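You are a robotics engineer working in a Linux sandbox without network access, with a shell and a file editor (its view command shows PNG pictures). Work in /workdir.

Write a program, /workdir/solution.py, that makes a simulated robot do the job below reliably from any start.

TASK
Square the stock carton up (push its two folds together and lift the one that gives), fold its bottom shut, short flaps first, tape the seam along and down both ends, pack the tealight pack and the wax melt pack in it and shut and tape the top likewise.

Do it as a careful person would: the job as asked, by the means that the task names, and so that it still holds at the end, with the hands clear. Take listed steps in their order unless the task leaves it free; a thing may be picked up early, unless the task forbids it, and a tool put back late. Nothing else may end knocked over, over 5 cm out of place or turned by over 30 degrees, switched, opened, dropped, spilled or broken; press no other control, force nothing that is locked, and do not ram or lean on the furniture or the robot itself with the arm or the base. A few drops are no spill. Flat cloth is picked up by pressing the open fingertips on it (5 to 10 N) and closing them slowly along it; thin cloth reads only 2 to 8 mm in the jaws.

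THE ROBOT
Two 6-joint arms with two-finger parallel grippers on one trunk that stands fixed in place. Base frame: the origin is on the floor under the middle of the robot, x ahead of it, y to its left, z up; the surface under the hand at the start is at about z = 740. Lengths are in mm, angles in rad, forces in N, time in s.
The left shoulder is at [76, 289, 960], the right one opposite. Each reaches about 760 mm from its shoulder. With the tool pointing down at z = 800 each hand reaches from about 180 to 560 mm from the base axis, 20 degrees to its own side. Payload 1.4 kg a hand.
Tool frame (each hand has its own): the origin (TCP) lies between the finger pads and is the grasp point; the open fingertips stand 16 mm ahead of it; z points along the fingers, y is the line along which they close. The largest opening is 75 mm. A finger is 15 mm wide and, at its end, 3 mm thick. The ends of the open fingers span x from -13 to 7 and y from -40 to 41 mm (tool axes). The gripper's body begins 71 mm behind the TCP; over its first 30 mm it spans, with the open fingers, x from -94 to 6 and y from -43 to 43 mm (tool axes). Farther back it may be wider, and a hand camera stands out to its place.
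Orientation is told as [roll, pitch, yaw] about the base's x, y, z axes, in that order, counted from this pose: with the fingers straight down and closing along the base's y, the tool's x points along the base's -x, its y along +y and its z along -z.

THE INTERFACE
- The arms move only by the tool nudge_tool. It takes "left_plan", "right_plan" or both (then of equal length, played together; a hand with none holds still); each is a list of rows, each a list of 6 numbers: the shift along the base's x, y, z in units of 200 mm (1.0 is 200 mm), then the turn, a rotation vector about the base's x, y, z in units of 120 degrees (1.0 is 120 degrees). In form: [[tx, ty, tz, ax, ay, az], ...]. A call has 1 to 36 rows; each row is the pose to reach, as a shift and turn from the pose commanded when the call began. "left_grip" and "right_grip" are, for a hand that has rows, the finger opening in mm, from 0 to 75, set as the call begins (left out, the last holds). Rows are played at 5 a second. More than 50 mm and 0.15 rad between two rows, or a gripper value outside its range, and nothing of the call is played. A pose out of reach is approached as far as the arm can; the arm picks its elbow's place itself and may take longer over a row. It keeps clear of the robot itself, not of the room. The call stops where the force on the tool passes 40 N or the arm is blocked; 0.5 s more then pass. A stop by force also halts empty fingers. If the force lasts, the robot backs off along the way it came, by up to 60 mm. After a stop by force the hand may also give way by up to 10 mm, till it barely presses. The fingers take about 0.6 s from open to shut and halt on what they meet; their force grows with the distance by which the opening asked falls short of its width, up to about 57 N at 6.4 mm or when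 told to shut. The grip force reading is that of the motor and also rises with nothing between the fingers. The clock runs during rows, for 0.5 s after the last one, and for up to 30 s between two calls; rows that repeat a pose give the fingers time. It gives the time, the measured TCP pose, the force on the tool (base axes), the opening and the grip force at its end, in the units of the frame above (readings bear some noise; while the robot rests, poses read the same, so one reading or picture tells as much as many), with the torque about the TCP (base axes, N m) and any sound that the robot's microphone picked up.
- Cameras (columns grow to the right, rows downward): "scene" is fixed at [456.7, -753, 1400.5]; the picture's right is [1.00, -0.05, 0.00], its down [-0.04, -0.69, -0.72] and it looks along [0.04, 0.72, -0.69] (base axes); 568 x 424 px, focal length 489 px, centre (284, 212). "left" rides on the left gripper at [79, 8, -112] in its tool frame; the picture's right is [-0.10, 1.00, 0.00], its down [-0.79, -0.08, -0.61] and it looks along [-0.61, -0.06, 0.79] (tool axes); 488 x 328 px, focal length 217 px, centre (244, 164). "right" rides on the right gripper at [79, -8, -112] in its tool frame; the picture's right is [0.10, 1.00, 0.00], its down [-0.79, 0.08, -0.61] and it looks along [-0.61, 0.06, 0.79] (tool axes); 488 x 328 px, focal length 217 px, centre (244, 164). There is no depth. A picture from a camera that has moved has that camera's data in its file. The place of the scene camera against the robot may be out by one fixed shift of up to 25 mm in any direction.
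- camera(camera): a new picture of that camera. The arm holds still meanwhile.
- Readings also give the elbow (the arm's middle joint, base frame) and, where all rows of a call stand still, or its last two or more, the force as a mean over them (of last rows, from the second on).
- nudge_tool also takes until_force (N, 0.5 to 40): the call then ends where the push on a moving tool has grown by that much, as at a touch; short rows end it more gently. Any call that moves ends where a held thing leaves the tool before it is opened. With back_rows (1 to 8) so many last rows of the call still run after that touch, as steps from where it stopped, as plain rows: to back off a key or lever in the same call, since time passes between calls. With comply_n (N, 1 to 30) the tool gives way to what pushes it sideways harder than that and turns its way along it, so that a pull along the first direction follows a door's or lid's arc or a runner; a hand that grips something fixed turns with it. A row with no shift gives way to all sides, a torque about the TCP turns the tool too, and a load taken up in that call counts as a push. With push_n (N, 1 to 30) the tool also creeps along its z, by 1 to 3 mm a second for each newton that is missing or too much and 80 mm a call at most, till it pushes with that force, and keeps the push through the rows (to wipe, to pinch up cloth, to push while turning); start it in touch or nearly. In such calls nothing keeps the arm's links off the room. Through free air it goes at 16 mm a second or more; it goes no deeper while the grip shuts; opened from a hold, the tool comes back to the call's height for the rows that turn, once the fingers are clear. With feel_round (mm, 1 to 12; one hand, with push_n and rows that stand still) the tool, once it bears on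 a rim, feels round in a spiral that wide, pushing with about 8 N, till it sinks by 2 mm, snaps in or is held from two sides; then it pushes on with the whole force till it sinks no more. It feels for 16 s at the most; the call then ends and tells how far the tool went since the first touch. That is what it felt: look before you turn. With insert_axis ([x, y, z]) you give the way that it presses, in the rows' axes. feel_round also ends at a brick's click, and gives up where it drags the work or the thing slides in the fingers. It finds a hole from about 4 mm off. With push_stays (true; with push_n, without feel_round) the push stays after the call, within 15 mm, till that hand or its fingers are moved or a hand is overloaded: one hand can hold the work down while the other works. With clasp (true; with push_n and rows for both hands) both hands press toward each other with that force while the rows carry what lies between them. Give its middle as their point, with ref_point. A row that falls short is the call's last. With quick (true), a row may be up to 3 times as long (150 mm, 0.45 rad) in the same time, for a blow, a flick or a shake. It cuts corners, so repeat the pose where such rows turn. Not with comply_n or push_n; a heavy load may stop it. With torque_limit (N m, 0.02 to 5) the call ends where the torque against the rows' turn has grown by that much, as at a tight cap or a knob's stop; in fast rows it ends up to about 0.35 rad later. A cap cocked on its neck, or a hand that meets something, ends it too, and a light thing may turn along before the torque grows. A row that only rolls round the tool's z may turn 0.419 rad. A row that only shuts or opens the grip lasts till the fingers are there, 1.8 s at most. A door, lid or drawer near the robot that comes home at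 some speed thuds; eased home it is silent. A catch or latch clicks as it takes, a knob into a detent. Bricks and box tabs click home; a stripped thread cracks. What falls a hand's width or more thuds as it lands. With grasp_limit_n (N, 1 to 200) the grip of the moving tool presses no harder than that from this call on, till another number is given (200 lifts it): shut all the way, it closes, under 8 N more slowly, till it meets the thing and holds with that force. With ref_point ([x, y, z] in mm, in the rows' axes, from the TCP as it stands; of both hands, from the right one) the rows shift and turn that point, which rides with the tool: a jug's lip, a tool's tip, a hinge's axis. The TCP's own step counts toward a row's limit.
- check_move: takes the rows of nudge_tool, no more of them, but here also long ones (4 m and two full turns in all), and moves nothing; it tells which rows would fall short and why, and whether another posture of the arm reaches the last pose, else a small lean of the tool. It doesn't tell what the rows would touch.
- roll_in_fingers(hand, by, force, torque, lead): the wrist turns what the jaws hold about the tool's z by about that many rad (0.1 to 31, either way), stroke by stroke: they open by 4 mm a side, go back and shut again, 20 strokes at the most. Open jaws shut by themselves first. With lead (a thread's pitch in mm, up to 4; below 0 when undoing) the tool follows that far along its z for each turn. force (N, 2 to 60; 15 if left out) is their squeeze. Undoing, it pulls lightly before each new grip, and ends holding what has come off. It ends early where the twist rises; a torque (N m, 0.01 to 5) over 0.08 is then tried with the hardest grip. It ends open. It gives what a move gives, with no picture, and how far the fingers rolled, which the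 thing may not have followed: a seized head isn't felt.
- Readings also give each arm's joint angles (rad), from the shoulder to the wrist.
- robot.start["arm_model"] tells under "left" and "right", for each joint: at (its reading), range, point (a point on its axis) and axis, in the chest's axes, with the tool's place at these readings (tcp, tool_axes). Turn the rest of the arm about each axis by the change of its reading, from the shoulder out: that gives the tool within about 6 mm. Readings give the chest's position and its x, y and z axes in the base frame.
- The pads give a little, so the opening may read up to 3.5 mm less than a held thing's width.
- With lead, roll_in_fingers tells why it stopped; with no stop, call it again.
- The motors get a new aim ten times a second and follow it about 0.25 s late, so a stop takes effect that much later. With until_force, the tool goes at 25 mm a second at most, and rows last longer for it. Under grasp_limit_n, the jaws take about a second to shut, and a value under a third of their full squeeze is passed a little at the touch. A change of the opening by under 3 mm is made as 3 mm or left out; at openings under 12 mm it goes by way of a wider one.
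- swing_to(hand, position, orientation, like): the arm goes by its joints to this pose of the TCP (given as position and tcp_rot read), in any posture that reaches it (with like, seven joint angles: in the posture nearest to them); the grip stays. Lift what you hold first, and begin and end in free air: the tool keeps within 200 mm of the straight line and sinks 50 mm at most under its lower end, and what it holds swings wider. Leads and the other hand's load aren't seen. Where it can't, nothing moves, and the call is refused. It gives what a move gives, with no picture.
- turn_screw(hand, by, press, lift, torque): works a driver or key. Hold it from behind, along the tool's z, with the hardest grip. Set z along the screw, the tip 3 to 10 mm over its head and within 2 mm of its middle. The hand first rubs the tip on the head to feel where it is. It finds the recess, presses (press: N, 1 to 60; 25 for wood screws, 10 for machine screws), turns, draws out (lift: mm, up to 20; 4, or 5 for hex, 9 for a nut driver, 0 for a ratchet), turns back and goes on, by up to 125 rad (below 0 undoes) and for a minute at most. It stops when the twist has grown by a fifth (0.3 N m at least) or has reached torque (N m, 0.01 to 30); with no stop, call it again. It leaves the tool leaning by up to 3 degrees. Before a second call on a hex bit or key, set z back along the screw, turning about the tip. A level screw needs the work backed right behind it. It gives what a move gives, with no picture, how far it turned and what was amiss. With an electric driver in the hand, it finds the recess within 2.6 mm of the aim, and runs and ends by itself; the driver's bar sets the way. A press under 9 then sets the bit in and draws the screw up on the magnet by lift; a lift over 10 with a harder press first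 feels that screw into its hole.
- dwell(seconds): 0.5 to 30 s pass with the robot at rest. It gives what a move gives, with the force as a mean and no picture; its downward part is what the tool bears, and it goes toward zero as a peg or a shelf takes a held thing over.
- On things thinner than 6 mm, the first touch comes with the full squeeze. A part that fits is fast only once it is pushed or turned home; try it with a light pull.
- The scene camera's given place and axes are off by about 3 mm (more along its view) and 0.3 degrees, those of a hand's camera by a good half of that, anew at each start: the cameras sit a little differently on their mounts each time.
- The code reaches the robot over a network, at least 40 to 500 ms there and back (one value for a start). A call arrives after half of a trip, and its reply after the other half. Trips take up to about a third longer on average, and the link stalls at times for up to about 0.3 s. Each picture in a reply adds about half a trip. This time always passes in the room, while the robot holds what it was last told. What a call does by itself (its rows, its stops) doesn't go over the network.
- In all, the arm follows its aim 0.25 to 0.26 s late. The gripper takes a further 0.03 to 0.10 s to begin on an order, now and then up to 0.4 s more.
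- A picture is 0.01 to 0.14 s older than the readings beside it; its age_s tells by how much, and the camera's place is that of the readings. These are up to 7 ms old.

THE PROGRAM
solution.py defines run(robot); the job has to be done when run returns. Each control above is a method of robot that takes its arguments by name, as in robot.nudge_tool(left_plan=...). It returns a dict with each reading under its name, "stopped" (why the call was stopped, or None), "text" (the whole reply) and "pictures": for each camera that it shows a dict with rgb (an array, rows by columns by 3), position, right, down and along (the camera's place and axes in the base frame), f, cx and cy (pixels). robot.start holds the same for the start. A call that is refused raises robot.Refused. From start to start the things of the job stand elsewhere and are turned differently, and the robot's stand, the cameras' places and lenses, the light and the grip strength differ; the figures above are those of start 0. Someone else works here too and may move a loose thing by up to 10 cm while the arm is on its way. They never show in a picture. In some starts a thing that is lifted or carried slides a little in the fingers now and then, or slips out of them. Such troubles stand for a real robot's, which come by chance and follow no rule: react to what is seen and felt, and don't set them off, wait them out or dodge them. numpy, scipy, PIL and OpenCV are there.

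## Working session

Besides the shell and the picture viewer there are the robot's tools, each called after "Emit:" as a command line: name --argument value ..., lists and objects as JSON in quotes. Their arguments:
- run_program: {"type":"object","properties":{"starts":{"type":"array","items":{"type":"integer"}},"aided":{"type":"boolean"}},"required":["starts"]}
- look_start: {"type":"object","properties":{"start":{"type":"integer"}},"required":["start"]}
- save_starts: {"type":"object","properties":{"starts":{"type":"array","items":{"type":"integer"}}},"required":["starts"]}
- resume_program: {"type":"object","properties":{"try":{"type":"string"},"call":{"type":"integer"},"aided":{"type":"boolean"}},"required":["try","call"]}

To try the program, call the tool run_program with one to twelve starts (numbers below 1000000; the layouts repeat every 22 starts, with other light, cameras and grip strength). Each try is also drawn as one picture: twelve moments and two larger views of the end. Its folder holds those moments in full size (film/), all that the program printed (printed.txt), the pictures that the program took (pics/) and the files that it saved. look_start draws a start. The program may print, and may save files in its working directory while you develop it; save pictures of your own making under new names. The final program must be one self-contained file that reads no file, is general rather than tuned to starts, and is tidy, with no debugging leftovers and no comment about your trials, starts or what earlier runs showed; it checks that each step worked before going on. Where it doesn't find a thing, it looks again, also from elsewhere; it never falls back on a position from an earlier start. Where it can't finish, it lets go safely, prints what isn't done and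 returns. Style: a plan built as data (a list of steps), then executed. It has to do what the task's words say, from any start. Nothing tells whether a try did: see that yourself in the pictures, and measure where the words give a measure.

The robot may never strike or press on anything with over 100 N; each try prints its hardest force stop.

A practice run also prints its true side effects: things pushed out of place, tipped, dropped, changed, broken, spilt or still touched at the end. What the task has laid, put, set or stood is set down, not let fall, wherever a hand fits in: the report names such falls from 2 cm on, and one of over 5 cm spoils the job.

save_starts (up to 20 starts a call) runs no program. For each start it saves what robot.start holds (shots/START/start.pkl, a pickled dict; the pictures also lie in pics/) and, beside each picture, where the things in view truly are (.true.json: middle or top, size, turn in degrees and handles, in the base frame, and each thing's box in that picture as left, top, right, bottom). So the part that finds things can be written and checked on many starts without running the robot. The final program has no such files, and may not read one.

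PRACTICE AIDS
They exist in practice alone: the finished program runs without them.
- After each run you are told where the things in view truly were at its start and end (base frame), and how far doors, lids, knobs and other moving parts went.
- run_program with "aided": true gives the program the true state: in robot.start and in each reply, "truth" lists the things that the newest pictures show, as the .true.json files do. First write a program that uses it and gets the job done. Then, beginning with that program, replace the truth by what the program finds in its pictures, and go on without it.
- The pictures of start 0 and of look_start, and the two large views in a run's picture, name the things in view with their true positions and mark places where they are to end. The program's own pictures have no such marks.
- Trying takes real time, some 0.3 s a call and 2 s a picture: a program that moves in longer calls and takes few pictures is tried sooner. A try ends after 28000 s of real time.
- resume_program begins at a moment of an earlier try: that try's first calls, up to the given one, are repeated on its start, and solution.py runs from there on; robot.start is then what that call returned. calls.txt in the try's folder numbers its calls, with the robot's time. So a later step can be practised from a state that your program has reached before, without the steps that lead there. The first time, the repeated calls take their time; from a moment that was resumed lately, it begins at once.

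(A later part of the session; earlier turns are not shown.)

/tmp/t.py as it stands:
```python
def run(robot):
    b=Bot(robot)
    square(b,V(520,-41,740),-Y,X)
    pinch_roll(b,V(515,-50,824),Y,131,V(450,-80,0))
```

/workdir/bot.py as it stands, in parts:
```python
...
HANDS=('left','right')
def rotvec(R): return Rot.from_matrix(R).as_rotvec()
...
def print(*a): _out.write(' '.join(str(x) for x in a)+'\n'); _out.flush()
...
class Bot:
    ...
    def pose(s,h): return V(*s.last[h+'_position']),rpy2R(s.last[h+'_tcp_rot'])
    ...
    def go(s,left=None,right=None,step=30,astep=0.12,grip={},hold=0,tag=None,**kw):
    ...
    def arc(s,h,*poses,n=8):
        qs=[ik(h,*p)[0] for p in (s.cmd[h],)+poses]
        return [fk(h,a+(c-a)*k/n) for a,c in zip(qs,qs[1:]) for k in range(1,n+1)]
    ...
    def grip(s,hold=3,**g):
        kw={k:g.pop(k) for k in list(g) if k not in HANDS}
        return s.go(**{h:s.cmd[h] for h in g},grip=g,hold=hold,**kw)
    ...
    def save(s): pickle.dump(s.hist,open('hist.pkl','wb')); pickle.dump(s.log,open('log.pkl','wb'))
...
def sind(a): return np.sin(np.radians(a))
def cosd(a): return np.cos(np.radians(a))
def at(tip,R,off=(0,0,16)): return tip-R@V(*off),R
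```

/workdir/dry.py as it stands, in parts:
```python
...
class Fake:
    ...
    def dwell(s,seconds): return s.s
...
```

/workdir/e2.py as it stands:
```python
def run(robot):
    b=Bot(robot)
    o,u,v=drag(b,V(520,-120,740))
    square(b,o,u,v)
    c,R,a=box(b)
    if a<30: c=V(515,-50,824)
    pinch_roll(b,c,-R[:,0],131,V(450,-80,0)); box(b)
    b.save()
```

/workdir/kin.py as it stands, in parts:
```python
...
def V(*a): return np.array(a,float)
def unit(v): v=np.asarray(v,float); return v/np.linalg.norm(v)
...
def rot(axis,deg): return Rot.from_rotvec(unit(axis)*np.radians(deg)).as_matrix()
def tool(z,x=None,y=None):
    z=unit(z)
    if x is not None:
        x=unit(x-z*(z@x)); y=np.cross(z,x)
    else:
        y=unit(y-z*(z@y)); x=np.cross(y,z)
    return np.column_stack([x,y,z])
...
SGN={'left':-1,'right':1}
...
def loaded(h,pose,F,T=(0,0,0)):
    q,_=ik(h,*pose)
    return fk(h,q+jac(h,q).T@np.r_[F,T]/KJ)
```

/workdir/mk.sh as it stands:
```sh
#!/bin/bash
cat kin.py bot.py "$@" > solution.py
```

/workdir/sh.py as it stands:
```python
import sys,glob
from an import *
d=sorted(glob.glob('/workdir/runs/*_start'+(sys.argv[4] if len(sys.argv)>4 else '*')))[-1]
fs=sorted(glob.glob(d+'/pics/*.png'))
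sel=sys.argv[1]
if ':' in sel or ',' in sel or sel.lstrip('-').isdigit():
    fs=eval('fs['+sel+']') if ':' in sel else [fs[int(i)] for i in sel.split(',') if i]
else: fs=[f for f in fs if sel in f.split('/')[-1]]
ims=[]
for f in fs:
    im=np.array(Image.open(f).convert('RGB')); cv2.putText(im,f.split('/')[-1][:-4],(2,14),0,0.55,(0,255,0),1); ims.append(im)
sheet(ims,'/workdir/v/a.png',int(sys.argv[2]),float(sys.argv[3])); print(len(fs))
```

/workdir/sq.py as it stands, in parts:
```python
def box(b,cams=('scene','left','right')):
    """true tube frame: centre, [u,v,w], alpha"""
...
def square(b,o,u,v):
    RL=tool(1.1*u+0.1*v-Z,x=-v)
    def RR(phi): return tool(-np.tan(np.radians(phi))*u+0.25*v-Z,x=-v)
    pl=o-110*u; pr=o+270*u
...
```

```bash
cd /workdir && sed -i 's/\*u+0.25\*v-Z/*u+0.4*v-Z/' sq.py && ./mk.sh sq.py /tmp/t.py && python dry.py 9;  ./mk.sh sq.py e2.py && python dry.py 9
```

```text
dry ok
dry ok
```

Emit:
run_program --starts '[9]' --aided true

```text
start 9: the program ran to its end; ended at 74 s after 44 calls; force stops 0; side effects: none; picture: runs/025_start9/film.png
truly, at the start (base frame, mm): stock carton middle [473.0, -70.0, 742.0], turned -90.0 degrees; tealight pack middle [422.0, 255.0, 760.0], turned 95.0 degrees; stock carton inside top [428.0, -70.0, 823.0], turned -90.0 degrees; wax melt pack middle [617.0, 223.0, 758.0], turned -167.0 degrees; blue tape gun middle [502.0, -491.0, 769.0], turned 10.0 degrees; stock carton back bottom flap middle [382.0, -230.0, 751.0], turned to 0.0 degrees (shut 90.0, open 0.0); stock carton back wall middle [473.0, -230.0, 751.0], turned to 178.0 degrees (shut 90.0, open 0.0); stock carton back top flap middle [564.0, -230.0, 751.0], turned to 0.0 degrees (shut 90.0, open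 0.0)
truly, at the end (base frame, mm): stock carton middle [377.0, -74.0, 871.0], turned -87.0 degrees; tealight pack middle [422.0, 255.0, 760.0], turned 95.0 degrees; wax melt pack middle [617.0, 223.0, 758.0], turned -167.0 degrees; stock carton right bottom flap middle [465.0, -190.0, 959.0], turned to -1.5 degrees (shut 90.0, open 0.0); stock carton left bottom flap middle [453.0, 33.0, 959.0], turned to 1.3 degrees (shut 90.0, open 0.0); stock carton front bottom flap middle [378.0, -74.0, 963.0], turned to 1.2 degrees (shut 90.0, open 0.0); stock carton back bottom flap middle [540.0, -80.0, 963.0], turned to 0.4 degrees (shut 90.0, open 0.0); stock carton right wall middle [465.0, -189.0, 871.0], turned to 84.5 degrees (shut 90.0, open 0.0); stock carton left wall middle [453.0, 34.0, 871.0], turned to 84.5 degrees (shut 90.0, open 0.0); stock carton back wall middle [541.0, -80.0, 871.0], turned to 95.5 degrees (shut 90.0, open 0.0); stock carton right top flap middle [465.0, -189.0, 784.0], turned to -0.0 degrees (shut 90.0, open 0.0); stock carton front top flap middle [378.0, -74.0, 780.0], turned to 1.0 degrees (shut 90.0, open 0.0); stock carton back top flap middle [541.0, -80.0, 780.0], turned to -0.0 degrees (shut 90.0, open 0.0); blue tape gun middle [502.0, -491.0, 769.0], turned 10.0 degrees
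truly, parts that move: stock carton back bottom flap turns from 90 (shut) to 0 (open) degrees: 0 at the start, 0 to 0.4 on the way, 0.4 at the end; stock carton back wall turns from 90 (shut) to 0 (open) degrees: 178 at the start, 45 to 178 on the way, 95.5 at the end; stock carton back top flap turns from 90 (shut) to 0 (open) degrees: 0 at the start, -0.1 to 0 on the way, -0 at the end; stock carton left wall turns from 90 (shut) to 0 (open) degrees: 2 at the start, 2 to 135 on the way, 84.5 at the end; stock carton left bottom flap turns from 90 (shut) to 0 (open) degrees: 0 at the start, -0.4 to 2.4 on the way, 1.3 at the end; stock carton left top flap turns from 90 (shut) to 0 (open) degrees: 0 at the start, 0 to 2.3 on the way, 1.3 at the end; stock carton front bottom flap turns from 90 (shut) to 0 (open) degrees: 0 at the start, 0 to 1.3 on the way, 1.2 at the end; stock carton front top flap turns from 90 (shut) to 0 (open) degrees: 0 at the start, 0 to 4.9 on the way, 1 at the end
```

```bash
cd /workdir && ./last.sh
```

```text
/workdir/runs/025_start9
  box (473,-150,747) u (0,-100,-0) v (100,0,-0) a 2.0 n 4 err 0.1 
[press] t=8.4 | L (460,-36,763) e(7,-3,22) F(1,2,7) w0 | R (454,-252,769) e(6,1,20) F(-3,-1,11) w0
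[drag] t=10.3 | L (506,-15,763) e(6,-12,24) F(-8,4,7) w0 | R (509,-231,769) e(12,-8,23) F(-5,-2,8) w0
  box (522,-131,746) u (5,-100,0) v (100,5,-0) a 2.0 n 9 err 0.7 
[(0, 12)] t=21.4 | L (510,70,759) e(12,40,-4) F(-4,12,4) w0 | R (528,-320,757) e(14,-63,7) F(4,-11,3) w0
    D 378
[(12, 27)] t=24.2 | L (511,66,760) e(32,86,-34) F(-5,27,5) w0 | R (523,-311,778) e(37,-139,-5) F(2,-27,1) w0
    D 366
[(40, 11)] t=27.0 | L (517,70,758) e(17,35,-2) F(-3,11,4) w0 | R (520,-285,851) e(4,-63,12) F(2,-11,4) w0
    D 359
[(100, 7)] t=31.0 | L (518,72,758) e(14,18,7) F(-3,6,3) w0 | R (508,-114,895) e(-1,-15,4) F(-4,-6,-2) w0
    D 221
[(138, 10)] t=34.4 | L (517,70,758) e(14,22,5) F(5,7,-0) w0 | R (499,-83,876) e(6,-74,41) F(-4,-12,15) w0
    D 183
[away] t=41.1 | L (504,140,860) e(-3,-0,-11) F(-0,-0,-2) w0 | R (484,-264,918) e(1,2,-4) F(6,1,2) w0
  box (505,-75,824) u (-7,-100,-0) v (100,-7,0) a 87.7 n 12 err 0.8 
[before] t=46.9 | L (362,44,837) e(3,-2,3) F(4,-2,0) w51 | R (346,-173,836) e(2,3,2) F(1,-0,4) w50
[in] t=48.5 | L (401,45,819) e(-3,1,0) F(-3,2,2) w51 | R (386,-180,819) e(-2,-1,0) F(-2,1,3) w50
[pinch] t=50.4 | L (403,45,820) e(-2,1,1) F(-2,2,1) w2 | R (388,-179,819) e(-0,0,0) F(-1,-1,1) w2
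[half] t=54.4 | L (399,38,998) e(-5,2,-1) F(-8,7,-6) w2 | R (394,-188,998) e(-2,-1,-0) F(-5,-2,-4) w2
  box (488,-81,902) u (1,-100,2) v (68,-1,-73) a 84.7 n 12 err 0.7 
[light] t=56.0 | L (400,37,998) e(-4,2,-1) F(-6,4,-5) w3
[back] t=59.0 | L (404,35,992) e(-1,0,-10) F(4,-4,-0) w3
[firm] t=60.4 | L (404,35,992) e(-1,0,-10) F(3,-3,-0) w2
  box (489,-78,905) u (-0,-100,-2) v (68,1,-73) a 87.1 n 12 err 0.7 
[light] t=61.9 | R (396,-187,999) e(-1,-0,0) F(-2,-0,-2) w3
[back] t=64.9 | R (397,-186,997) e(-2,-1,-6) F(4,1,2) w3
[firm] t=66.3 | R (396,-187,997) e(-2,-1,-6) F(3,1,1) w2
  box (494,-76,909) u (3,-100,-1) v (69,2,-72) a 85.9 n 12 err 0.8 
[full] t=68.9 | L (443,33,1010) e(-3,2,1) F(-7,6,-5) w2 | R (446,-193,1008) e(-1,-1,0) F(-6,-1,-3) w2
  box (458,-79,880) u (6,-100,-4) v (6,4,-100) a 84.0 n 12 err 0.7 
[set] t=70.8 | L (446,35,997) e(1,3,22) F(4,-3,10) w2 | R (449,-191,1003) e(4,1,28) F(1,1,11) w2
  box (458,-77,872) u (6,-100,-0) v (2,0,-100) a 84.5 n 12 err 0.9 ft=5
[clear] t=73.8 | L (446,33,1035) e(1,2,-5) F(1,-2,2) w40 | R (445,-192,1038) e(-0,-0,-2) F(2,1,2) w40
  box (459,-77,871) u (6,-100,-0) v (0,0,-100) a 84.5 n 12 err 0.8 
```

View /workdir/runs/025_start9/film.png

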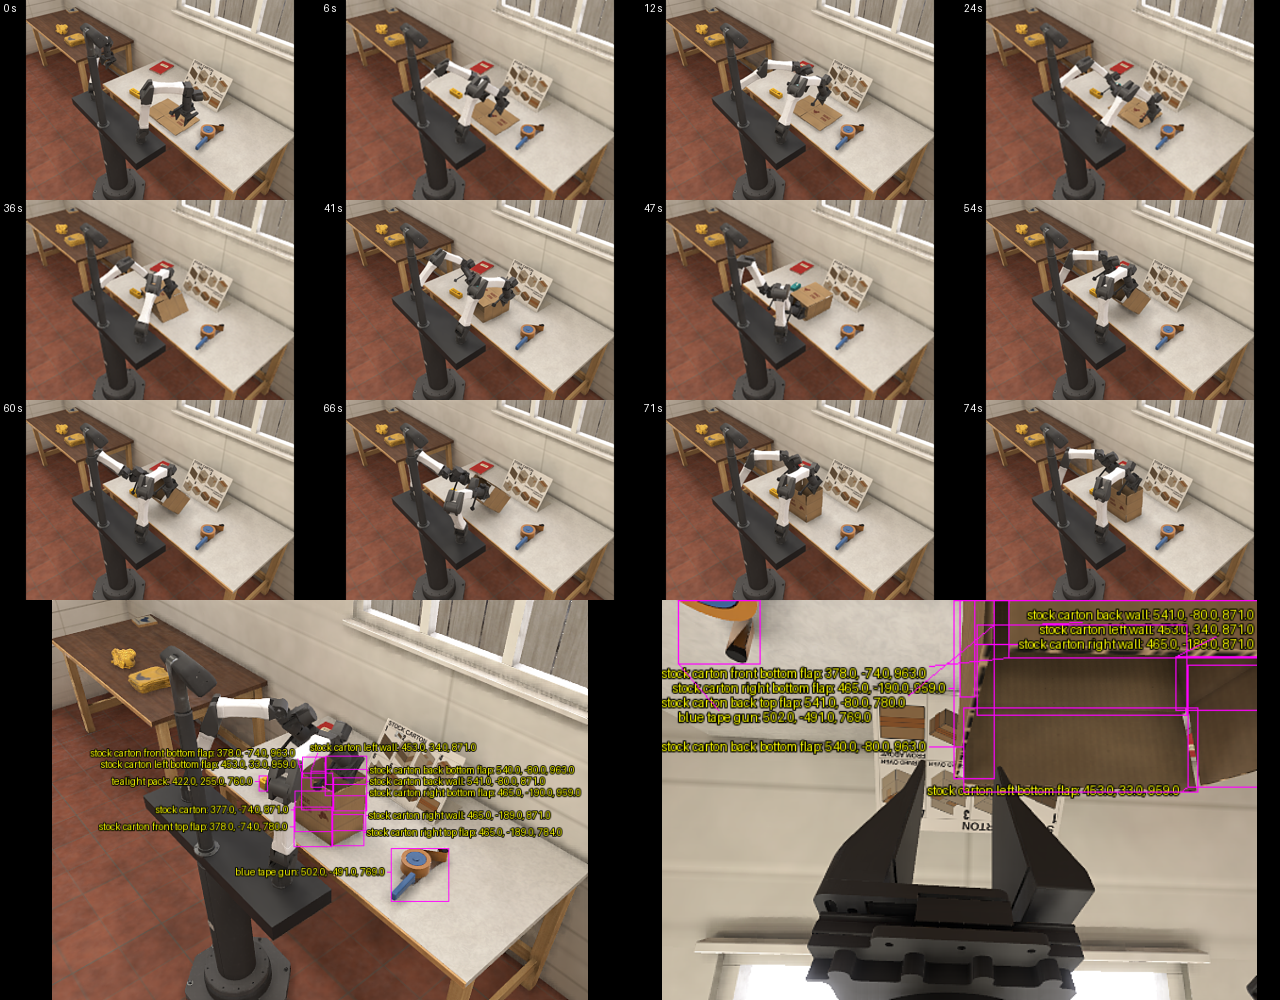

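```bash
cd /workdir && cat > fold.py <<'EOF'
def frame(c,R):
    """level frame of a standing carton: n along the seam (to the left), f away from the robot"""
    n=unit(R[:,0]*V(1,1,0)); n*=np.sign(n[1]); return c,n,np.cross(n,Z)
def short_pose(h,c,n,f,a,F=0,r=52,gap=0,out=12):
    s=-SGN[h]; d=cosd(a)*Z-s*sind(a)*n; m=s*cosd(a)*n+sind(a)*Z
    phi=np.interp(a,[0,90,135],[50,35,22])
    R=tool(-Z*cosd(phi)-s*n*sind(phi)+f*np.tan(np.radians(out)),x=s*n)
    return loaded(h,at(c+s*110*n+47*Z+10*f+r*d+(3.5+gap)*m,R),-F*m)
def fold_short(b,c,n,f,ends=(135,)):
    b.go(**{h:b.arc(h,short_pose(h,c,n,f,0,r=120,gap=40),short_pose(h,c,n,f,0,gap=30)) for h in HANDS},grip={'left':0,'right':0},tag='beside')
    a0=0
    for a1 in ends:
        b.go(**{h:[short_pose(h,c,n,f,a,4) for a in np.linspace(a0,a1,8)] for h in HANDS},tag=f'fold {a1}',step=15,hold=2); box(b,['scene'])
        b.go(**{h:[short_pose(h,c,n,f,a,0,gap=5) for a in np.linspace(a1,a1-70,4)] for h in HANDS},tag='ease',step=15,hold=2); box(b,['scene'])
        a0=a1-70
EOF
cat > e4.py <<'EOF'
def run(robot):
    b=Bot(robot,'025_start9')
    c,R,a=box(b); c,n,f=frame(c,R)
    fold_short(b,c,n,f,(90,115,140,160))
    b.save()
EOF
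./mk.sh sq.py fold.py e4.py && python dry.py runs/025_start9
```

```text
dry ok
```

Emit:
resume_program --try "025_start9" --call 44 --aided true

```text
start 9: the program ran to its end; ended at 105 s after 20 calls; force stops 0; side effects: wk carton left bottom is still touched; wk carton front bottom is still touched; picture: runs/026_start9/film.png
truly, at the start (base frame, mm): stock carton middle [473.0, -70.0, 742.0], turned -90.0 degrees; tealight pack middle [422.0, 255.0, 760.0], turned 95.0 degrees; stock carton inside top [428.0, -70.0, 823.0], turned -90.0 degrees; wax melt pack middle [617.0, 223.0, 758.0], turned -167.0 degrees; blue tape gun middle [502.0, -491.0, 769.0], turned 10.0 degrees; stock carton back bottom flap middle [382.0, -230.0, 751.0], turned to 0.0 degrees (shut 90.0, open 0.0); stock carton back wall middle [473.0, -230.0, 751.0], turned to 178.0 degrees (shut 90.0, open 0.0); stock carton back top flap middle [564.0, -230.0, 751.0], turned to 0.0 degrees (shut 90.0, open 0.0)
truly, at the end (base frame, mm): stock carton middle [407.0, -98.0, 917.0], turned 1.0 degrees; tealight pack middle [422.0, 255.0, 760.0], turned 95.0 degrees; stock carton inside top [414.0, -17.0, 963.0], turned 1.0 degrees; wax melt pack middle [617.0, 223.0, 758.0], turned -167.0 degrees; stock carton front bottom flap middle [424.0, -100.0, 1006.0], turned to -0.0 degrees (shut 90.0, open 0.0); stock carton back wall middle [560.0, -59.0, 889.0], turned to 168.6 degrees (shut 90.0, open 0.0); stock carton left bottom flap middle [391.0, -81.0, 1009.0], turned to 0.8 degrees (shut 90.0, open 0.0); stock carton back bottom flap middle [577.0, -61.0, 979.0], turned to 1.2 degrees (shut 90.0, open 0.0); stock carton front top flap middle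 [390.0, -95.0, 827.0], turned to 1.3 degrees (shut 90.0, open 0.0); stock carton right wall middle [592.0, -77.0, 882.0], turned to 11.4 degrees (shut 90.0, open 0.0); stock carton right bottom flap middle [608.0, -80.0, 968.0], turned to -1.3 degrees (shut 90.0, open 0.0); stock carton back top flap middle [544.0, -56.0, 799.0], turned to -0.4 degrees (shut 90.0, open 0.0); stock carton right top flap middle [576.0, -76.0, 797.0], turned to -0.0 degrees (shut 90.0, open 0.0); blue tape gun middle [502.0, -491.0, 769.0], turned 10.0 degrees; carton leaflet middle [867.0, -150.0, 873.0], turned -90.0 degrees
truly, parts that move: stock carton back bottom flap turns from 90 (shut) to 0 (open) degrees: 0 at the start, -1.2 to 1.7 on the way, 1.2 at the end; stock carton back wall turns from 90 (shut) to 0 (open) degrees: 178 at the start, 45 to 178 on the way, 168.6 at the end; stock carton back top flap turns from 90 (shut) to 0 (open) degrees: 0 at the start, -2 to 0 on the way, -0.4 at the end; stock carton left wall turns from 90 (shut) to 0 (open) degrees: 2 at the start, 2 to 135 on the way, 11.4 at the end; stock carton left bottom flap turns from 90 (shut) to 0 (open) degrees: 0 at the start, -1.5 to 2.4 on the way, 0.8 at the end; stock carton left top flap turns from 90 (shut) to 0 (open) degrees: 0 at the start, 0 to 2.3 on the way, 1.3 at the end; stock carton front bottom flap turns from 90 (shut) to 0 (open) degrees: 0 at the start, -1 to 2.5 on the way, -0 at the end; stock carton front top flap turns from 90 (shut) to 0 (open) degrees: 0 at the start, -3.8 to 4.9 on the way, 1.3 at the end
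```

```bash
cd /workdir && ./last.sh
```

```text
/workdir/runs/026_start9
  box (459,-77,871) u (6,-100,-0) v (0,0,-100) a 84.5 n 12 err 0.8 
[beside] t=80.5 | L (459,81,986) e(2,3,6) F(2,1,2) w0 | R (476,-236,977) e(1,-3,-3) F(7,-4,2) w0
[fold 90] t=83.8 | L (457,-2,933) e(7,-2,20) F(-5,6,2) w0 | R (465,-153,932) e(7,-3,14) F(1,-2,3) w0
  box (457,-87,871) u (82,-58,-0) v (-0,-0,-100) a 17.4 n 11 err 0.7 
[ease] t=86.7 | L (460,33,977) e(0,-1,-4) F(5,-3,2) w0 | R (470,-186,972) e(-2,2,-9) F(-0,1,-3) w0
  box (486,-100,871) u (98,-17,-0) v (-0,0,-100) a 50.1 n 11 err 0.9 
[fold 115] t=89.7 | L (468,3,929) e(18,-7,37) F(-6,6,6) w0 | R (463,-155,924) e(4,4,26) F(-4,-4,8) w0
  box (497,-75,871) u (100,3,-0) v (-0,0,-100) a 23.3 n 11 err 0.7 
[ease] t=92.7 | L (460,13,968) e(-1,1,-4) F(5,-3,2) w0 | R (468,-167,964) e(-2,-1,-9) F(-0,1,-3) w0
  box (476,-60,879) u (100,-3,0) v (0,13,-99) a 47.0 n 10 err 0.6 
[fold 140] t=95.6 | L (466,9,918) e(14,-18,40) F(-6,6,7) w0 | R (469,-156,923) e(7,20,40) F(-5,-4,13) w0
  box (491,-70,871) u (98,21,-0) v (-0,0,-100) a 14.2 n 11 err 0.8 ft=-4
[ease] t=98.6 | L (460,-2,950) e(-2,1,-6) F(5,-3,2) w0 | R (467,-151,948) e(-3,-1,-9) F(-1,0,-2) w0
  box (479,-61,878) u (99,12,-0) v (-2,16,-99) a 33.9 n 10 err 0.5 
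[fold 160] t=101.5 | L (455,39,882) e(2,-5,10) F(-2,1,1) w0 | R (466,-188,882) e(-0,4,4) F(1,2,2) w0
  box (502,-82,872) u (100,-2,-0) v (-0,-2,-100) a 25.2 n 11 err 0.9 
[ease] t=104.5 | L (459,-6,932) e(-3,4,-8) F(6,-3,1) w0 | R (467,-147,928) e(-2,-4,-12) F(-0,0,-4) w0
  box (484,-78,903) u (98,2,-18) v (-18,2,-98) a 11.4 n 11 err 0.7 
```

```bash
cd /workdir && python sh.py 3:7 2 1.0
```

```text
4
```

View /workdir/v/a.png

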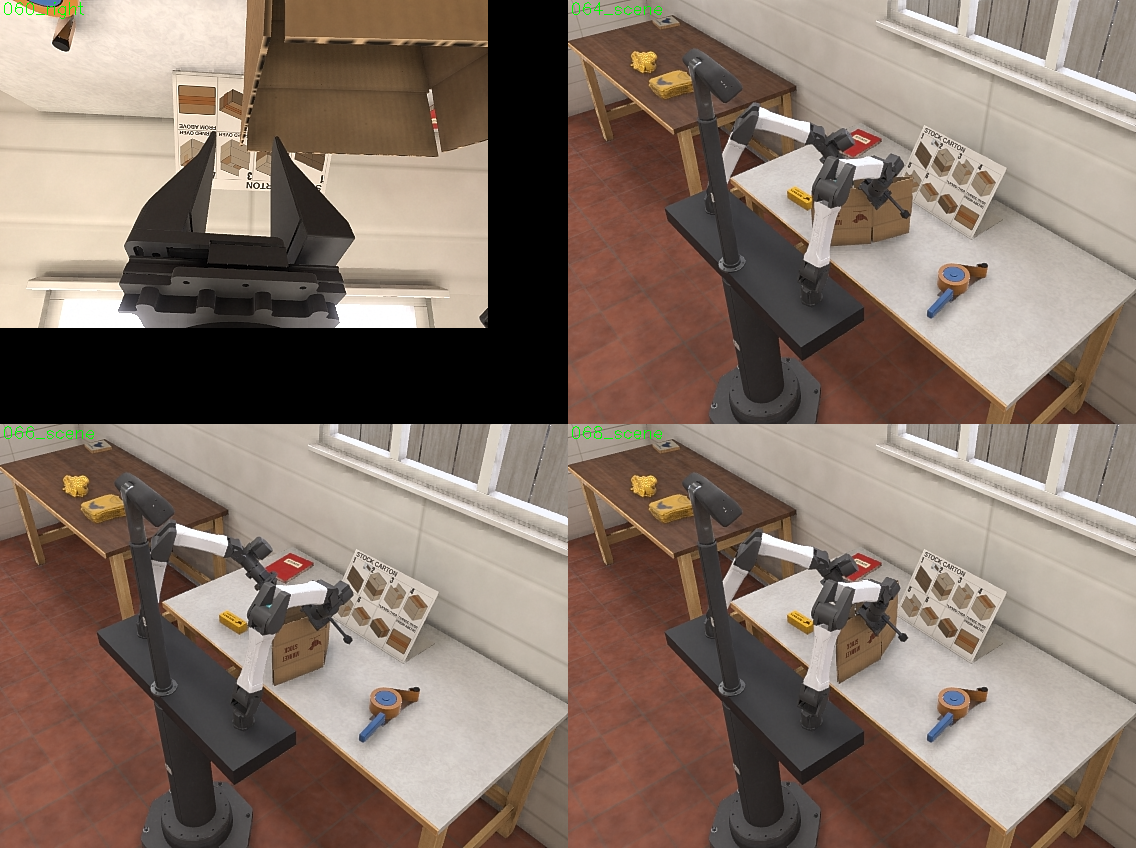

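```bash
cd /workdir; tail -12 runs/025_start9/calls.txt; cat > e4.py <<'EOF'
def run(robot):
    b=Bot(robot,'025_start9')
    c,R,a=box(b); c,n,f=frame(c,R)
    p,R=b.cmd['right']; H=c-110*n+47*Z
    for a in (10,20,30,38,20,0):
        T=rot(f,-a)
        b.go(right=(H+T@(p-H),T@R),hold=2,astep=0.05,tag=f'bend {a}'); print(b.last['right_torque'],np.degrees(rotvec(b.pose('right')[1]@R.T))); box(b,['scene'])
    b.grip(right=40); b.go(right=[(p+50*Z-30*f,R),short_pose('right',c,n,f,0,r=120,gap=30)]); b.go(right=short_pose('right',c,n,f,0,r=68,gap=15),grip={'right':0})
    c,R,a=box(b); c,n,f=frame(c,R); a=0
    for F in (3,5,7,9,9,9,9,9,9,9,9,9):
        b.go(right=short_pose('right',c,n,f,a,F,r=66),hold=2,step=10,tag=f'F {F} a {a}'); c2,R,al=box(b,['scene','left'])
        a=b.T['right bottom flap']['now']
        if al<60: break
        c,n,f=frame(c2,R)
    b.go(right=short_pose('right',c,n,f,30,0,r=66,gap=20),hold=2,step=10); box(b)
    b.save()
EOF
./mk.sh sq.py fold.py e4.py && python dry.py runs/025_start9 -4
```

```text
33 64.9 s nudge_tool
34 66.3 s nudge_tool
35 66.4 s camera
36 68.9 s nudge_tool
37 69.0 s camera
38 70.8 s nudge_tool
39 70.9 s camera
40 72.6 s nudge_tool
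41 73.8 s nudge_tool
42 73.9 s camera
43 74.1 s camera
44 74.2 s camera
dry ok
```

Emit:
resume_program --try "025_start9" --call 38 --aided true

```text
start 9: the program crashed; ended at 76 s after 8 calls; force stops 0; side effects: wk carton left bottom is still touched; wk carton right bottom is still touched; picture: runs/027_start9/film.png
truly, at the start (base frame, mm): stock carton middle [473.0, -70.0, 742.0], turned -90.0 degrees; tealight pack middle [422.0, 255.0, 760.0], turned 95.0 degrees; stock carton inside top [428.0, -70.0, 823.0], turned -90.0 degrees; wax melt pack middle [617.0, 223.0, 758.0], turned -167.0 degrees; blue tape gun middle [502.0, -491.0, 769.0], turned 10.0 degrees; stock carton back bottom flap middle [382.0, -230.0, 751.0], turned to 0.0 degrees (shut 90.0, open 0.0); stock carton back wall middle [473.0, -230.0, 751.0], turned to 178.0 degrees (shut 90.0, open 0.0); stock carton back top flap middle [564.0, -230.0, 751.0], turned to 0.0 degrees (shut 90.0, open 0.0)
truly, at the end (base frame, mm): stock carton middle [376.0, -75.0, 871.0], turned -87.0 degrees; tealight pack middle [422.0, 255.0, 760.0], turned 95.0 degrees; stock carton inside top [457.0, -70.0, 917.0], turned -87.0 degrees; wax melt pack middle [617.0, 223.0, 758.0], turned -167.0 degrees; stock carton left bottom flap middle [451.0, 32.0, 960.0], turned to 2.2 degrees (shut 90.0, open 0.0); stock carton right bottom flap middle [464.0, -178.0, 958.0], turned to 15.9 degrees (shut 90.0, open 0.0); stock carton front bottom flap middle [376.0, -75.0, 963.0], turned to 1.2 degrees (shut 90.0, open 0.0); stock carton back bottom flap middle [539.0, -81.0, 964.0], turned to 0.4 degrees (shut 90.0, open 0.0); stock carton left wall middle [452.0,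 34.0, 872.0], turned to 84.3 degrees (shut 90.0, open 0.0); stock carton right wall middle [465.0, -189.0, 872.0], turned to 84.3 degrees (shut 90.0, open 0.0); stock carton back wall middle [540.0, -81.0, 873.0], turned to 95.7 degrees (shut 90.0, open 0.0); stock carton right top flap middle [465.0, -189.0, 785.0], turned to -0.0 degrees (shut 90.0, open 0.0); stock carton front top flap middle [381.0, -74.0, 780.0], turned to 5.0 degrees (shut 90.0, open 0.0); stock carton back top flap middle [541.0, -81.0, 782.0], turned to -0.0 degrees (shut 90.0, open 0.0); blue tape gun middle [502.0, -491.0, 769.0], turned 10.0 degrees; carton leaflet middle [867.0, -150.0, 873.0], turned -90.0 degrees
truly, parts that move: stock carton back bottom flap turns from 90 (shut) to 0 (open) degrees: 0 at the start, 0 to 0.4 on the way, 0.4 at the end; stock carton back wall turns from 90 (shut) to 0 (open) degrees: 178 at the start, 45 to 178 on the way, 95.7 at the end; stock carton back top flap turns from 90 (shut) to 0 (open) degrees: 0 at the start, -0.1 to 0 on the way, -0 at the end; stock carton left wall turns from 90 (shut) to 0 (open) degrees: 2 at the start, 2 to 135 on the way, 84.3 at the end; stock carton left bottom flap turns from 90 (shut) to 0 (open) degrees: 0 at the start, -0.4 to 2.4 on the way, 2.2 at the end; stock carton left top flap turns from 90 (shut) to 0 (open) degrees: 0 at the start, 0 to 2.3 on the way, 1.3 at the end; stock carton front bottom flap turns from 90 (shut) to 0 (open) degrees: 0 at the start, 0 to 1.3 on the way, 1.2 at the end; stock carton front top flap turns from 90 (shut) to 0 (open) degrees: 0 at the start, 0 to 5 on the way, 5 at the end
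Traceback (most recent call last):
  File "solution.py", line 242, in run
    b.go(right=(H+T@(p-H),T@R),hold=2,astep=0.05,tag=f'bend {a}'); print(b.last['right_torque'],np.degrees(rotvec(b.pose('right')[1]@R.T))); box(b,['scene'])
    ~~~~^^^^^^^^^^^^^^^^^^^^^^^^^^^^^^^^^^^^^^^^^^^^^^^^^^^^^^^^^
  File "solution.py", line 113, in go
    s.show('REACH'); s.save(); raise RuntimeError('reach')
                               ^^^^^^^^^^^^^^^^^^^^^^^^^^^
RuntimeError: reach
```

```bash
cd /workdir && ./last.sh
```

```text
/workdir/runs/027_start9
  box (458,-77,872) u (6,-100,-0) v (2,0,-100) a 84.5 n 12 err 0.8 ft=5
[bend 10] t=73.1 | R (450,-179,1003) e(6,3,28) F(-3,-2,7) w2
[0.19, 0.46, -0.09] [-7.3 -5.  -0.6]
  box (458,-78,872) u (6,-100,-0) v (1,0,-100) a 84.4 n 11 err 0.6 ft=5 rb=6
[bend 20] t=75.1 | R (450,-166,1001) e(6,6,28) F(-3,-2,8) w2
[0.23, 0.57, -0.07] [-16.7  -5.9  -0.4]
  box (458,-78,872) u (6,-100,-0) v (1,0,-100) a 84.3 n 11 err 0.6 ft=5 rb=15
[REACH] t=76.2 | R (450,-166,1000) e(7,-2,31) F(-3,-1,7) w2
     > right hand out of reach, approached as far as the arm can: row 2 (row 2: the arm would meet the other arm; short by 4.0 mm and 0.07 rad)
```

```bash
cd /workdir && sed -i 's/for a in (10,20,30,38,20,0):/for a in (18,0):/' e4.py && ./mk.sh sq.py fold.py e4.py && python dry.py runs/025_start9 -4
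```

```text
dry ok
```

Emit:
resume_program --try "025_start9" --call 38 --aided true

```text
start 9: the program crashed; ended at 89 s after 20 calls; force stops 0; side effects: wk carton left bottom is still touched; wk carton right bottom is still touched; picture: runs/028_start9/film.png
truly, at the start (base frame, mm): stock carton middle [473.0, -70.0, 742.0], turned -90.0 degrees; tealight pack middle [422.0, 255.0, 760.0], turned 95.0 degrees; stock carton inside top [428.0, -70.0, 823.0], turned -90.0 degrees; wax melt pack middle [617.0, 223.0, 758.0], turned -167.0 degrees; blue tape gun middle [502.0, -491.0, 769.0], turned 10.0 degrees; stock carton back bottom flap middle [382.0, -230.0, 751.0], turned to 0.0 degrees (shut 90.0, open 0.0); stock carton back wall middle [473.0, -230.0, 751.0], turned to 178.0 degrees (shut 90.0, open 0.0); stock carton back top flap middle [564.0, -230.0, 751.0], turned to 0.0 degrees (shut 90.0, open 0.0)
truly, at the end (base frame, mm): stock carton middle [425.0, -61.0, 871.0], turned -60.0 degrees; tealight pack middle [422.0, 255.0, 760.0], turned 95.0 degrees; stock carton inside top [496.0, -19.0, 916.0], turned -60.0 degrees; wax melt pack middle [617.0, 223.0, 758.0], turned -167.0 degrees; stock carton left bottom flap middle [452.0, 32.0, 959.0], turned to 2.3 degrees (shut 90.0, open 0.0); stock carton right bottom flap middle [563.0, -156.0, 959.0], turned to 5.4 degrees (shut 90.0, open 0.0); stock carton front bottom flap middle [426.0, -60.0, 963.0], turned to 0.9 degrees (shut 90.0, open 0.0); stock carton left wall middle [452.0, 34.0, 871.0], turned to 57.4 degrees (shut 90.0, open 0.0); stock carton back bottom flap middle [589.0, -65.0, 963.0], turned to -0.9 degrees (shut 90.0, open 0.0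); stock carton right wall middle [563.0, -160.0, 871.0], turned to 57.4 degrees (shut 90.0, open 0.0); stock carton back wall middle [589.0, -65.0, 871.0], turned to 122.6 degrees (shut 90.0, open 0.0); stock carton left top flap middle [451.0, 33.0, 784.0], turned to 1.3 degrees (shut 90.0, open 0.0); stock carton right top flap middle [562.0, -160.0, 784.0], turned to -0.0 degrees (shut 90.0, open 0.0); stock carton front top flap middle [426.0, -60.0, 780.0], turned to 1.0 degrees (shut 90.0, open 0.0); blue tape gun middle [502.0, -491.0, 769.0], turned 10.0 degrees; carton leaflet middle [867.0, -150.0, 873.0], turned -90.0 degrees
truly, parts that move: stock carton back bottom flap turns from 90 (shut) to 0 (open) degrees: 0 at the start, -0.9 to 0.4 on the way, -0.9 at the end; stock carton back wall turns from 90 (shut) to 0 (open) degrees: 178 at the start, 95.5 to 178 on the way, 122.6 at the end; stock carton back top flap turns from 90 (shut) to 0 (open) degrees: 0 at the start, 0 to 2.7 on the way, 2.6 at the end; stock carton left bottom flap turns from 90 (shut) to 0 (open) degrees: 2.4 at the start, 2.2 to 2.4 on the way, 2.3 at the end; stock carton right bottom flap turns from 90 (shut) to 0 (open) degrees: -1.6 at the start, -1.6 to 13.5 on the way, 5.4 at the end; stock carton left wall turns from 90 (shut) to 0 (open) degrees: 84.5 at the start, 57.4 to 84.5 on the way, 57.4 at the end; stock carton right wall turns from 90 (shut) to 0 (open) degrees: 84.5 at the start, 57.4 to 84.5 on the way, 57.4 at the end; stock carton front bottom flap turns from 90 (shut) to 0 (open) degrees: 1.2 at the start, 0.9 to 1.2 on the way, 0.9 at the end
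Traceback (most recent call last):
  File "solution.py", line 246, in run
    b.go(right=short_pose('right',c,n,f,a,F,r=66),hold=2,step=10,tag=f'F {F} a {a}'); c2,R,al=box(b,['scene','left'])
    ~~~~^^^^^^^^^^^^^^^^^^^^^^^^^^^^^^^^^^^^^^^^^^^^^^^^^^^^^^^^^^^^^^^^^^^^^^^^^^^^
  File "solution.py", line 113, in go
    s.show('REACH'); s.save(); raise RuntimeError('reach')
                               ^^^^^^^^^^^^^^^^^^^^^^^^^^^
RuntimeError: reach
```

```bash
cd /workdir && ./last.sh
```

```text
/workdir/runs/028_start9
  box (458,-77,872) u (6,-100,-0) v (2,0,-100) a 84.5 n 12 err 0.8 ft=5
[bend 18] t=73.7 | R (451,-169,1001) e(7,5,28) F(-4,-2,8) w2
[0.22, 0.58, -0.06] [-15.   -5.6  -0.5]
  box (458,-77,872) u (6,-100,-0) v (1,0,-100) a 84.4 n 11 err 0.7 ft=5 rb=14
[bend 0] t=76.3 | R (456,-191,1002) e(11,1,27) F(-0,1,10) w2
[-0.1, 0.22, -0.16] [ 0.6 -5.5 -1. ]
  box (460,-77,871) u (9,-100,-0) v (-0,0,-100) a 82.8 n 11 err 0.8 
  box (461,-78,871) u (9,-100,-0) v (0,0,-100) a 82.8 n 11 err 0.7 
[F 3 a 0] t=85.2 | R (472,-198,997) e(-2,-8,-1) F(-6,-0,-2) w0
  box (461,-78,871) u (9,-100,-0) v (0,0,-100) a 82.8 n 11 err 0.7 rb=4
[F 5 a 4.4] t=86.9 | R (471,-184,998) e(0,-8,-1) F(1,-2,-0) w0
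  box (486,-72,871) u (32,-95,-0) v (-0,0,-100) a 69.3 n 11 err 0.7 rb=6
  !! out of reach F 7 a 5.5 right 3 of 7 4 [0.07, 0.84, 0.7, 1.67, 0.61, -2.01] [0.07, 0.84, 0.7, 1.67, 0.61, -2.01]
[REACH] t=88.8 | R (506,-164,1001) e(-9,-11,0) F(-9,0,-3) w0
     > right hand out of reach, approached as far as the arm can: row 5 (row 5: joint 4 at its end (1 is at the shoulder); short by 8.0 mm and 0.035 rad)
```

```bash
cd /workdir; cat > e4.py <<'EOF'
def run(robot):
    b=Bot(robot,'025_start9')
    c,R,a=box(b); c,n,f=frame(c,R)
    b.grip(left=40); p,R=b.cmd['left']; b.go(left=[(p+60*Z-30*f,R),(p+60*Z-60*f+150*n,R)])
    p,R=b.cmd['right']; H=c-110*n+47*Z; p=p+15*Z
    for a in (0,15,30,45,60):
        T=rot(f,-a)
        b.go(right=(H+T@(p-H),T@R),hold=2,astep=0.08,tag=f'bend {a}'); print(b.last['right_torque'],np.degrees(rotvec(b.pose('right')[1]@R.T))); box(b,['scene'])
    p,R=b.cmd['right']; b.grip(right=50); box(b,['scene']); b.go(right=(p-50*R[:,2]+15*Z,R),tag='off'); box(b)
    robot.dwell(seconds=10); box(b)
    b.save()
EOF
./mk.sh sq.py fold.py e4.py && python dry.py runs/025_start9 -4
```

```text
  !! out of reach bend 60 right 5 of 6 1 [0.72, 0.85, 0.94, 1.56, 2.57, 0.61] [0.75, 1.0, 0.78, 1.75, 2.65, 0.73]
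  !! out of reach None right 4 of 4 0 [0.75, 1.0, 0.78, 1.75, 2.65, 0.73] [0.75, 1.0, 0.78, 1.75, 2.65, 0.73]
  !! out of reach off right 2 of 2 0 [0.79, 1.12, 0.48, 2.01, 2.63, 0.82] [0.84, 1.22, 0.24, 2.22, 2.61, 0.9]
dry ok
```

```bash
cd /workdir && sed -i 's/(0,15,30,45,60)/(0,15,30,44)/; s/(p-50\*R\[:,2\]+15\*Z,R)/(p+45*Z-50*f,R)/' e4.py && ./mk.sh sq.py fold.py e4.py && python dry.py runs/025_start9 -4
```

```text
  !! out of reach off right 1 of 3 2 [0.74, 0.56, 1.14, 1.57, 2.45, 0.63] [0.74, 0.56, 1.14, 1.57, 2.45, 0.63]
dry ok
```

```bash
cd /workdir && sed -i 's/(p+45\*Z-50\*f,R)/(p+45*Z-50*f,rot(f,12)@R)/' e4.py && ./mk.sh sq.py fold.py e4.py && python dry.py runs/025_start9 -4
```

```text
dry ok
```

Emit:
resume_program --try "025_start9" --call 38 --aided true

```text
start 9: the program ran to its end; ended at 97 s after 23 calls; force stops 0; side effects: none; picture: runs/029_start9/film.png
truly, at the start (base frame, mm): stock carton middle [473.0, -70.0, 742.0], turned -90.0 degrees; tealight pack middle [422.0, 255.0, 760.0], turned 95.0 degrees; stock carton inside top [428.0, -70.0, 823.0], turned -90.0 degrees; wax melt pack middle [617.0, 223.0, 758.0], turned -167.0 degrees; blue tape gun middle [502.0, -491.0, 769.0], turned 10.0 degrees; stock carton back bottom flap middle [382.0, -230.0, 751.0], turned to 0.0 degrees (shut 90.0, open 0.0); stock carton back wall middle [473.0, -230.0, 751.0], turned to 178.0 degrees (shut 90.0, open 0.0); stock carton back top flap middle [564.0, -230.0, 751.0], turned to 0.0 degrees (shut 90.0, open 0.0)
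truly, at the end (base frame, mm): stock carton middle [370.0, -77.0, 871.0], turned -88.0 degrees; tealight pack middle [422.0, 255.0, 760.0], turned 95.0 degrees; stock carton inside top [452.0, -74.0, 916.0], turned -88.0 degrees; wax melt pack middle [617.0, 223.0, 758.0], turned -167.0 degrees; stock carton right bottom flap middle [457.0, -178.0, 957.0], turned to 18.6 degrees (shut 90.0, open 0.0); stock carton front bottom flap middle [371.0, -77.0, 963.0], turned to 1.2 degrees (shut 90.0, open 0.0); stock carton right wall middle [456.0, -191.0, 871.0], turned to 85.8 degrees (shut 90.0, open 0.0); stock carton back bottom flap middle [535.0, -82.0, 963.0], turned to -1.4 degrees (shut 90.0, open 0.0); stock carton left bottom flap middle [448.0, 31.0, 959.0], turned to 1.3 degrees (shut 90.0, open 0.0); stock carton back wall middle [534.0, -82.0, 871.0], turned to 94.2 degrees (shut 90.0, open 0.0); stock carton left wall middle [448.0, 32.0, 871.0], turned to 85.8 degrees (shut 90.0, open 0.0); stock carton right top flap middle [456.0, -191.0, 784.0], turned to -0.0 degrees (shut 90.0, open 0.0); stock carton front top flap middle [372.0, -77.0, 780.0], turned to 1.8 degrees (shut 90.0, open 0.0); stock carton back top flap middle [533.0, -82.0, 780.0], turned to 0.8 degrees (shut 90.0, open 0.0); stock carton left top flap middle [448.0, 31.0, 784.0], turned to 1.2 degrees (shut 90.0, open 0.0); blue tape gun middle [502.0, -491.0, 769.0], turned 10.0 degrees
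truly, parts that move: stock carton back bottom flap turns from 90 (shut) to 0 (open) degrees: 0 at the start, -1.4 to 0.4 on the way, -1.4 at the end; stock carton back wall turns from 90 (shut) to 0 (open) degrees: 178 at the start, 94.2 to 178 on the way, 94.2 at the end; stock carton back top flap turns from 90 (shut) to 0 (open) degrees: 0 at the start, -0.1 to 0.8 on the way, 0.8 at the end; stock carton left bottom flap turns from 90 (shut) to 0 (open) degrees: 2.4 at the start, 1.3 to 2.4 on the way, 1.3 at the end; stock carton right bottom flap turns from 90 (shut) to 0 (open) degrees: -1.6 at the start, -2 to 41.7 on the way, 18.6 at the end; stock carton left wall turns from 90 (shut) to 0 (open) degrees: 84.5 at the start, 84.5 to 85.8 on the way, 85.8 at the end; stock carton right wall turns from 90 (shut) to 0 (open) degrees: 84.5 at the start, 84.5 to 85.8 on the way, 85.8 at the end; stock carton front bottom flap turns from 90 (shut) to 0 (open) degrees: 1.2 at the start, 1.2 to 1.2 on the way, 1.2 at the end
```

```bash
cd /workdir && ./last.sh
```

```text
/workdir/runs/029_start9
  box (458,-77,872) u (6,-100,-0) v (2,0,-100) a 84.5 n 12 err 0.8 ft=5
[bend 0] t=76.5 | R (452,-190,1003) e(7,2,13) F(-6,-2,-1) w2
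[0.02, -0.16, -0.03] [ 0.8 -3.7 -0.2]
  box (459,-77,871) u (6,-100,-0) v (0,0,-100) a 85.2 n 11 err 0.8 
[bend 15] t=78.6 | R (450,-170,1003) e(6,3,15) F(-4,-4,1) w2
[0.21, 0.16, 0.05] [-12.7  -4.1  -0.1]
  box (459,-77,872) u (6,-100,-0) v (1,0,-100) a 84.8 n 11 err 0.7 rb=11
[bend 30] t=80.6 | R (446,-152,998) e(4,5,16) F(-3,-3,3) w2
[0.28, 0.2, 0.02] [-26.9  -4.8  -0.5]
  box (456,-78,874) u (6,-100,-0) v (3,0,-100) a 84.7 n 11 err 0.6 rb=26
[bend 44] t=82.5 | R (444,-140,987) e(2,2,14) F(-3,-4,4) w2
[0.16, 0.19, -0.04] [-42.2  -4.6  -0. ]
  box (454,-83,876) u (6,-100,-2) v (3,2,-100) a 85.1 n 11 err 0.6 rb=42
  box (453,-80,871) u (4,-100,-0) v (-0,0,-100) a 85.7 n 11 err 0.8 rb=21
[off] t=85.7 | R (397,-145,1017) e(5,-0,-1) F(5,4,3) w50
  box (452,-80,871) u (4,-100,-0) v (-0,0,-100) a 85.8 n 12 err 0.8 rb=19
  box (452,-80,871) u (4,-100,-0) v (-0,0,-100) a 85.8 n 12 err 0.8 rb=19
```

```bash
cd /workdir; cat > fold.py <<'EOF'
OTHER={'left':'right','right':'left'}
def frame(c,R):
    """level frame of a standing carton: n along the seam (to the left), f away from the robot"""
    n=unit(R[:,0]*V(1,1,0)); n*=np.sign(n[1]); return c,n,np.cross(n,Z)
def short_pose(h,c,n,f,a,F=0,r=62,gap=0):
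    s=-SGN[h]; d=cosd(a)*Z-s*sind(a)*n; m=s*cosd(a)*n+sind(a)*Z
    phi=np.interp(a,[0,90,135],[50,35,25]); off=np.interp(a,[30,70,120],[-53,-33,-15])
    R=tool(-Z*cosd(phi)-s*n*sind(phi),x=s*n)
    return loaded(h,at(c+s*110*n+47*Z+off*f+r*d+(3.5+gap)*m,R),-F*m)
def hold_pose(h,c,n,f,back=0):
    s=-SGN[h]; R=tool(-Z*cosd(35)-s*n*sind(35),x=s*n)
    return c+s*70*n-81.75*f+(131-16)*Z-back*R[:,2],R
def fold_short(b,h,c,n,f,end=125):
    o=OTHER[h]
    b.go(**{o:b.arc(o,hold_pose(o,c,n,f,70)),h:b.arc(h,short_pose(h,c,n,f,0,r=130,gap=40))},grip={o:45,h:0},tag='over')
    b.go(**{o:hold_pose(o,c,n,f),h:short_pose(h,c,n,f,0,gap=25)},tag='beside',hold=1)
    b.grip(**{o:0},tag='hold'); c,n,f=frame(*box(b,['scene'])[:2])
    for a0,a1 in((0,30),(30,70),(70,end)):
        b.go(**{h:[short_pose(h,c,n,f,a,2.5) for a in np.linspace(a0,a1,5)]},tag=f'fold {a1}',step=12,hold=1); box(b,['scene'])
    p,R=short_pose(h,c,n,f,90,gap=20)
    b.go(**{h:[(p,R),(p-110*R[:,2],R)]},tag='ease'); box(b,['scene'])
    b.grip(**{o:45}); b.go(**{o:hold_pose(o,c,n,f,70)})
EOF
cat > e4.py <<'EOF'
def run(robot):
    b=Bot(robot,'025_start9')
    for h in ('right','left'):
        c,R,a=box(b); fold_short(b,h,*frame(c,R))
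    box(b)
    b.save()
EOF
./mk.sh sq.py fold.py e4.py && python dry.py runs/025_start9
```

```text
  !! out of reach over right 5 of 19 14 [-0.01, 0.36, 1.19, 1.58, 0.98, -1.32] [-0.12, 0.47, 1.04, 1.84, 0.72, -1.84]
  !! out of reach beside right 2 of 4 0 [-0.11, 0.43, 1.19, 1.72, 0.71, -1.82] [-0.1, 0.41, 1.31, 1.6, 0.71, -1.8]
  !! out of reach ease right 1 of 7 6 [0.11, 0.5, 0.95, 1.65, 0.96, -1.51] [0.11, 0.5, 0.95, 1.65, 0.96, -1.51]
  !! out of reach over right 6 of 8 0 [0.11, 0.47, 1.0, 1.64, 0.96, -1.5] [0.14, 0.3, 1.23, 1.55, 0.96, -1.47]
dry ok
```

```bash
cd /workdir && python - <<'EOF'
s=open('fold.py').read()
s=s.replace("phi=np.interp(a,[0,90,135],[50,35,25]); off=np.interp(a,[30,70,120],[-53,-33,-15])","phi=np.interp(a,[0,90,135],[48,42,38]); off=np.interp(a,[30,70,120],[-53,-30,-10])")
s=s.replace("R=tool(-Z*cosd(phi)-s*n*sind(phi),x=s*n)","R=tool(-Z*cosd(phi)-s*n*sind(phi)+f*(0.25 if h=='right' else 0.1),x=s*n)")
s=s.replace("r=130,gap=40","r=110,gap=40").replace("R=tool(-Z*cosd(35)-s*n*sind(35),x=s*n)","R=tool(-Z*cosd(35)-s*n*sind(35)+(0.12*f if h=='right' else 0),x=s*n)").replace("n,f,70)","n,f,55)")
open('fold.py','w').write(s)
EOF
./mk.sh sq.py fold.py e4.py && python dry.py runs/025_start9
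```

```text
dry ok
```

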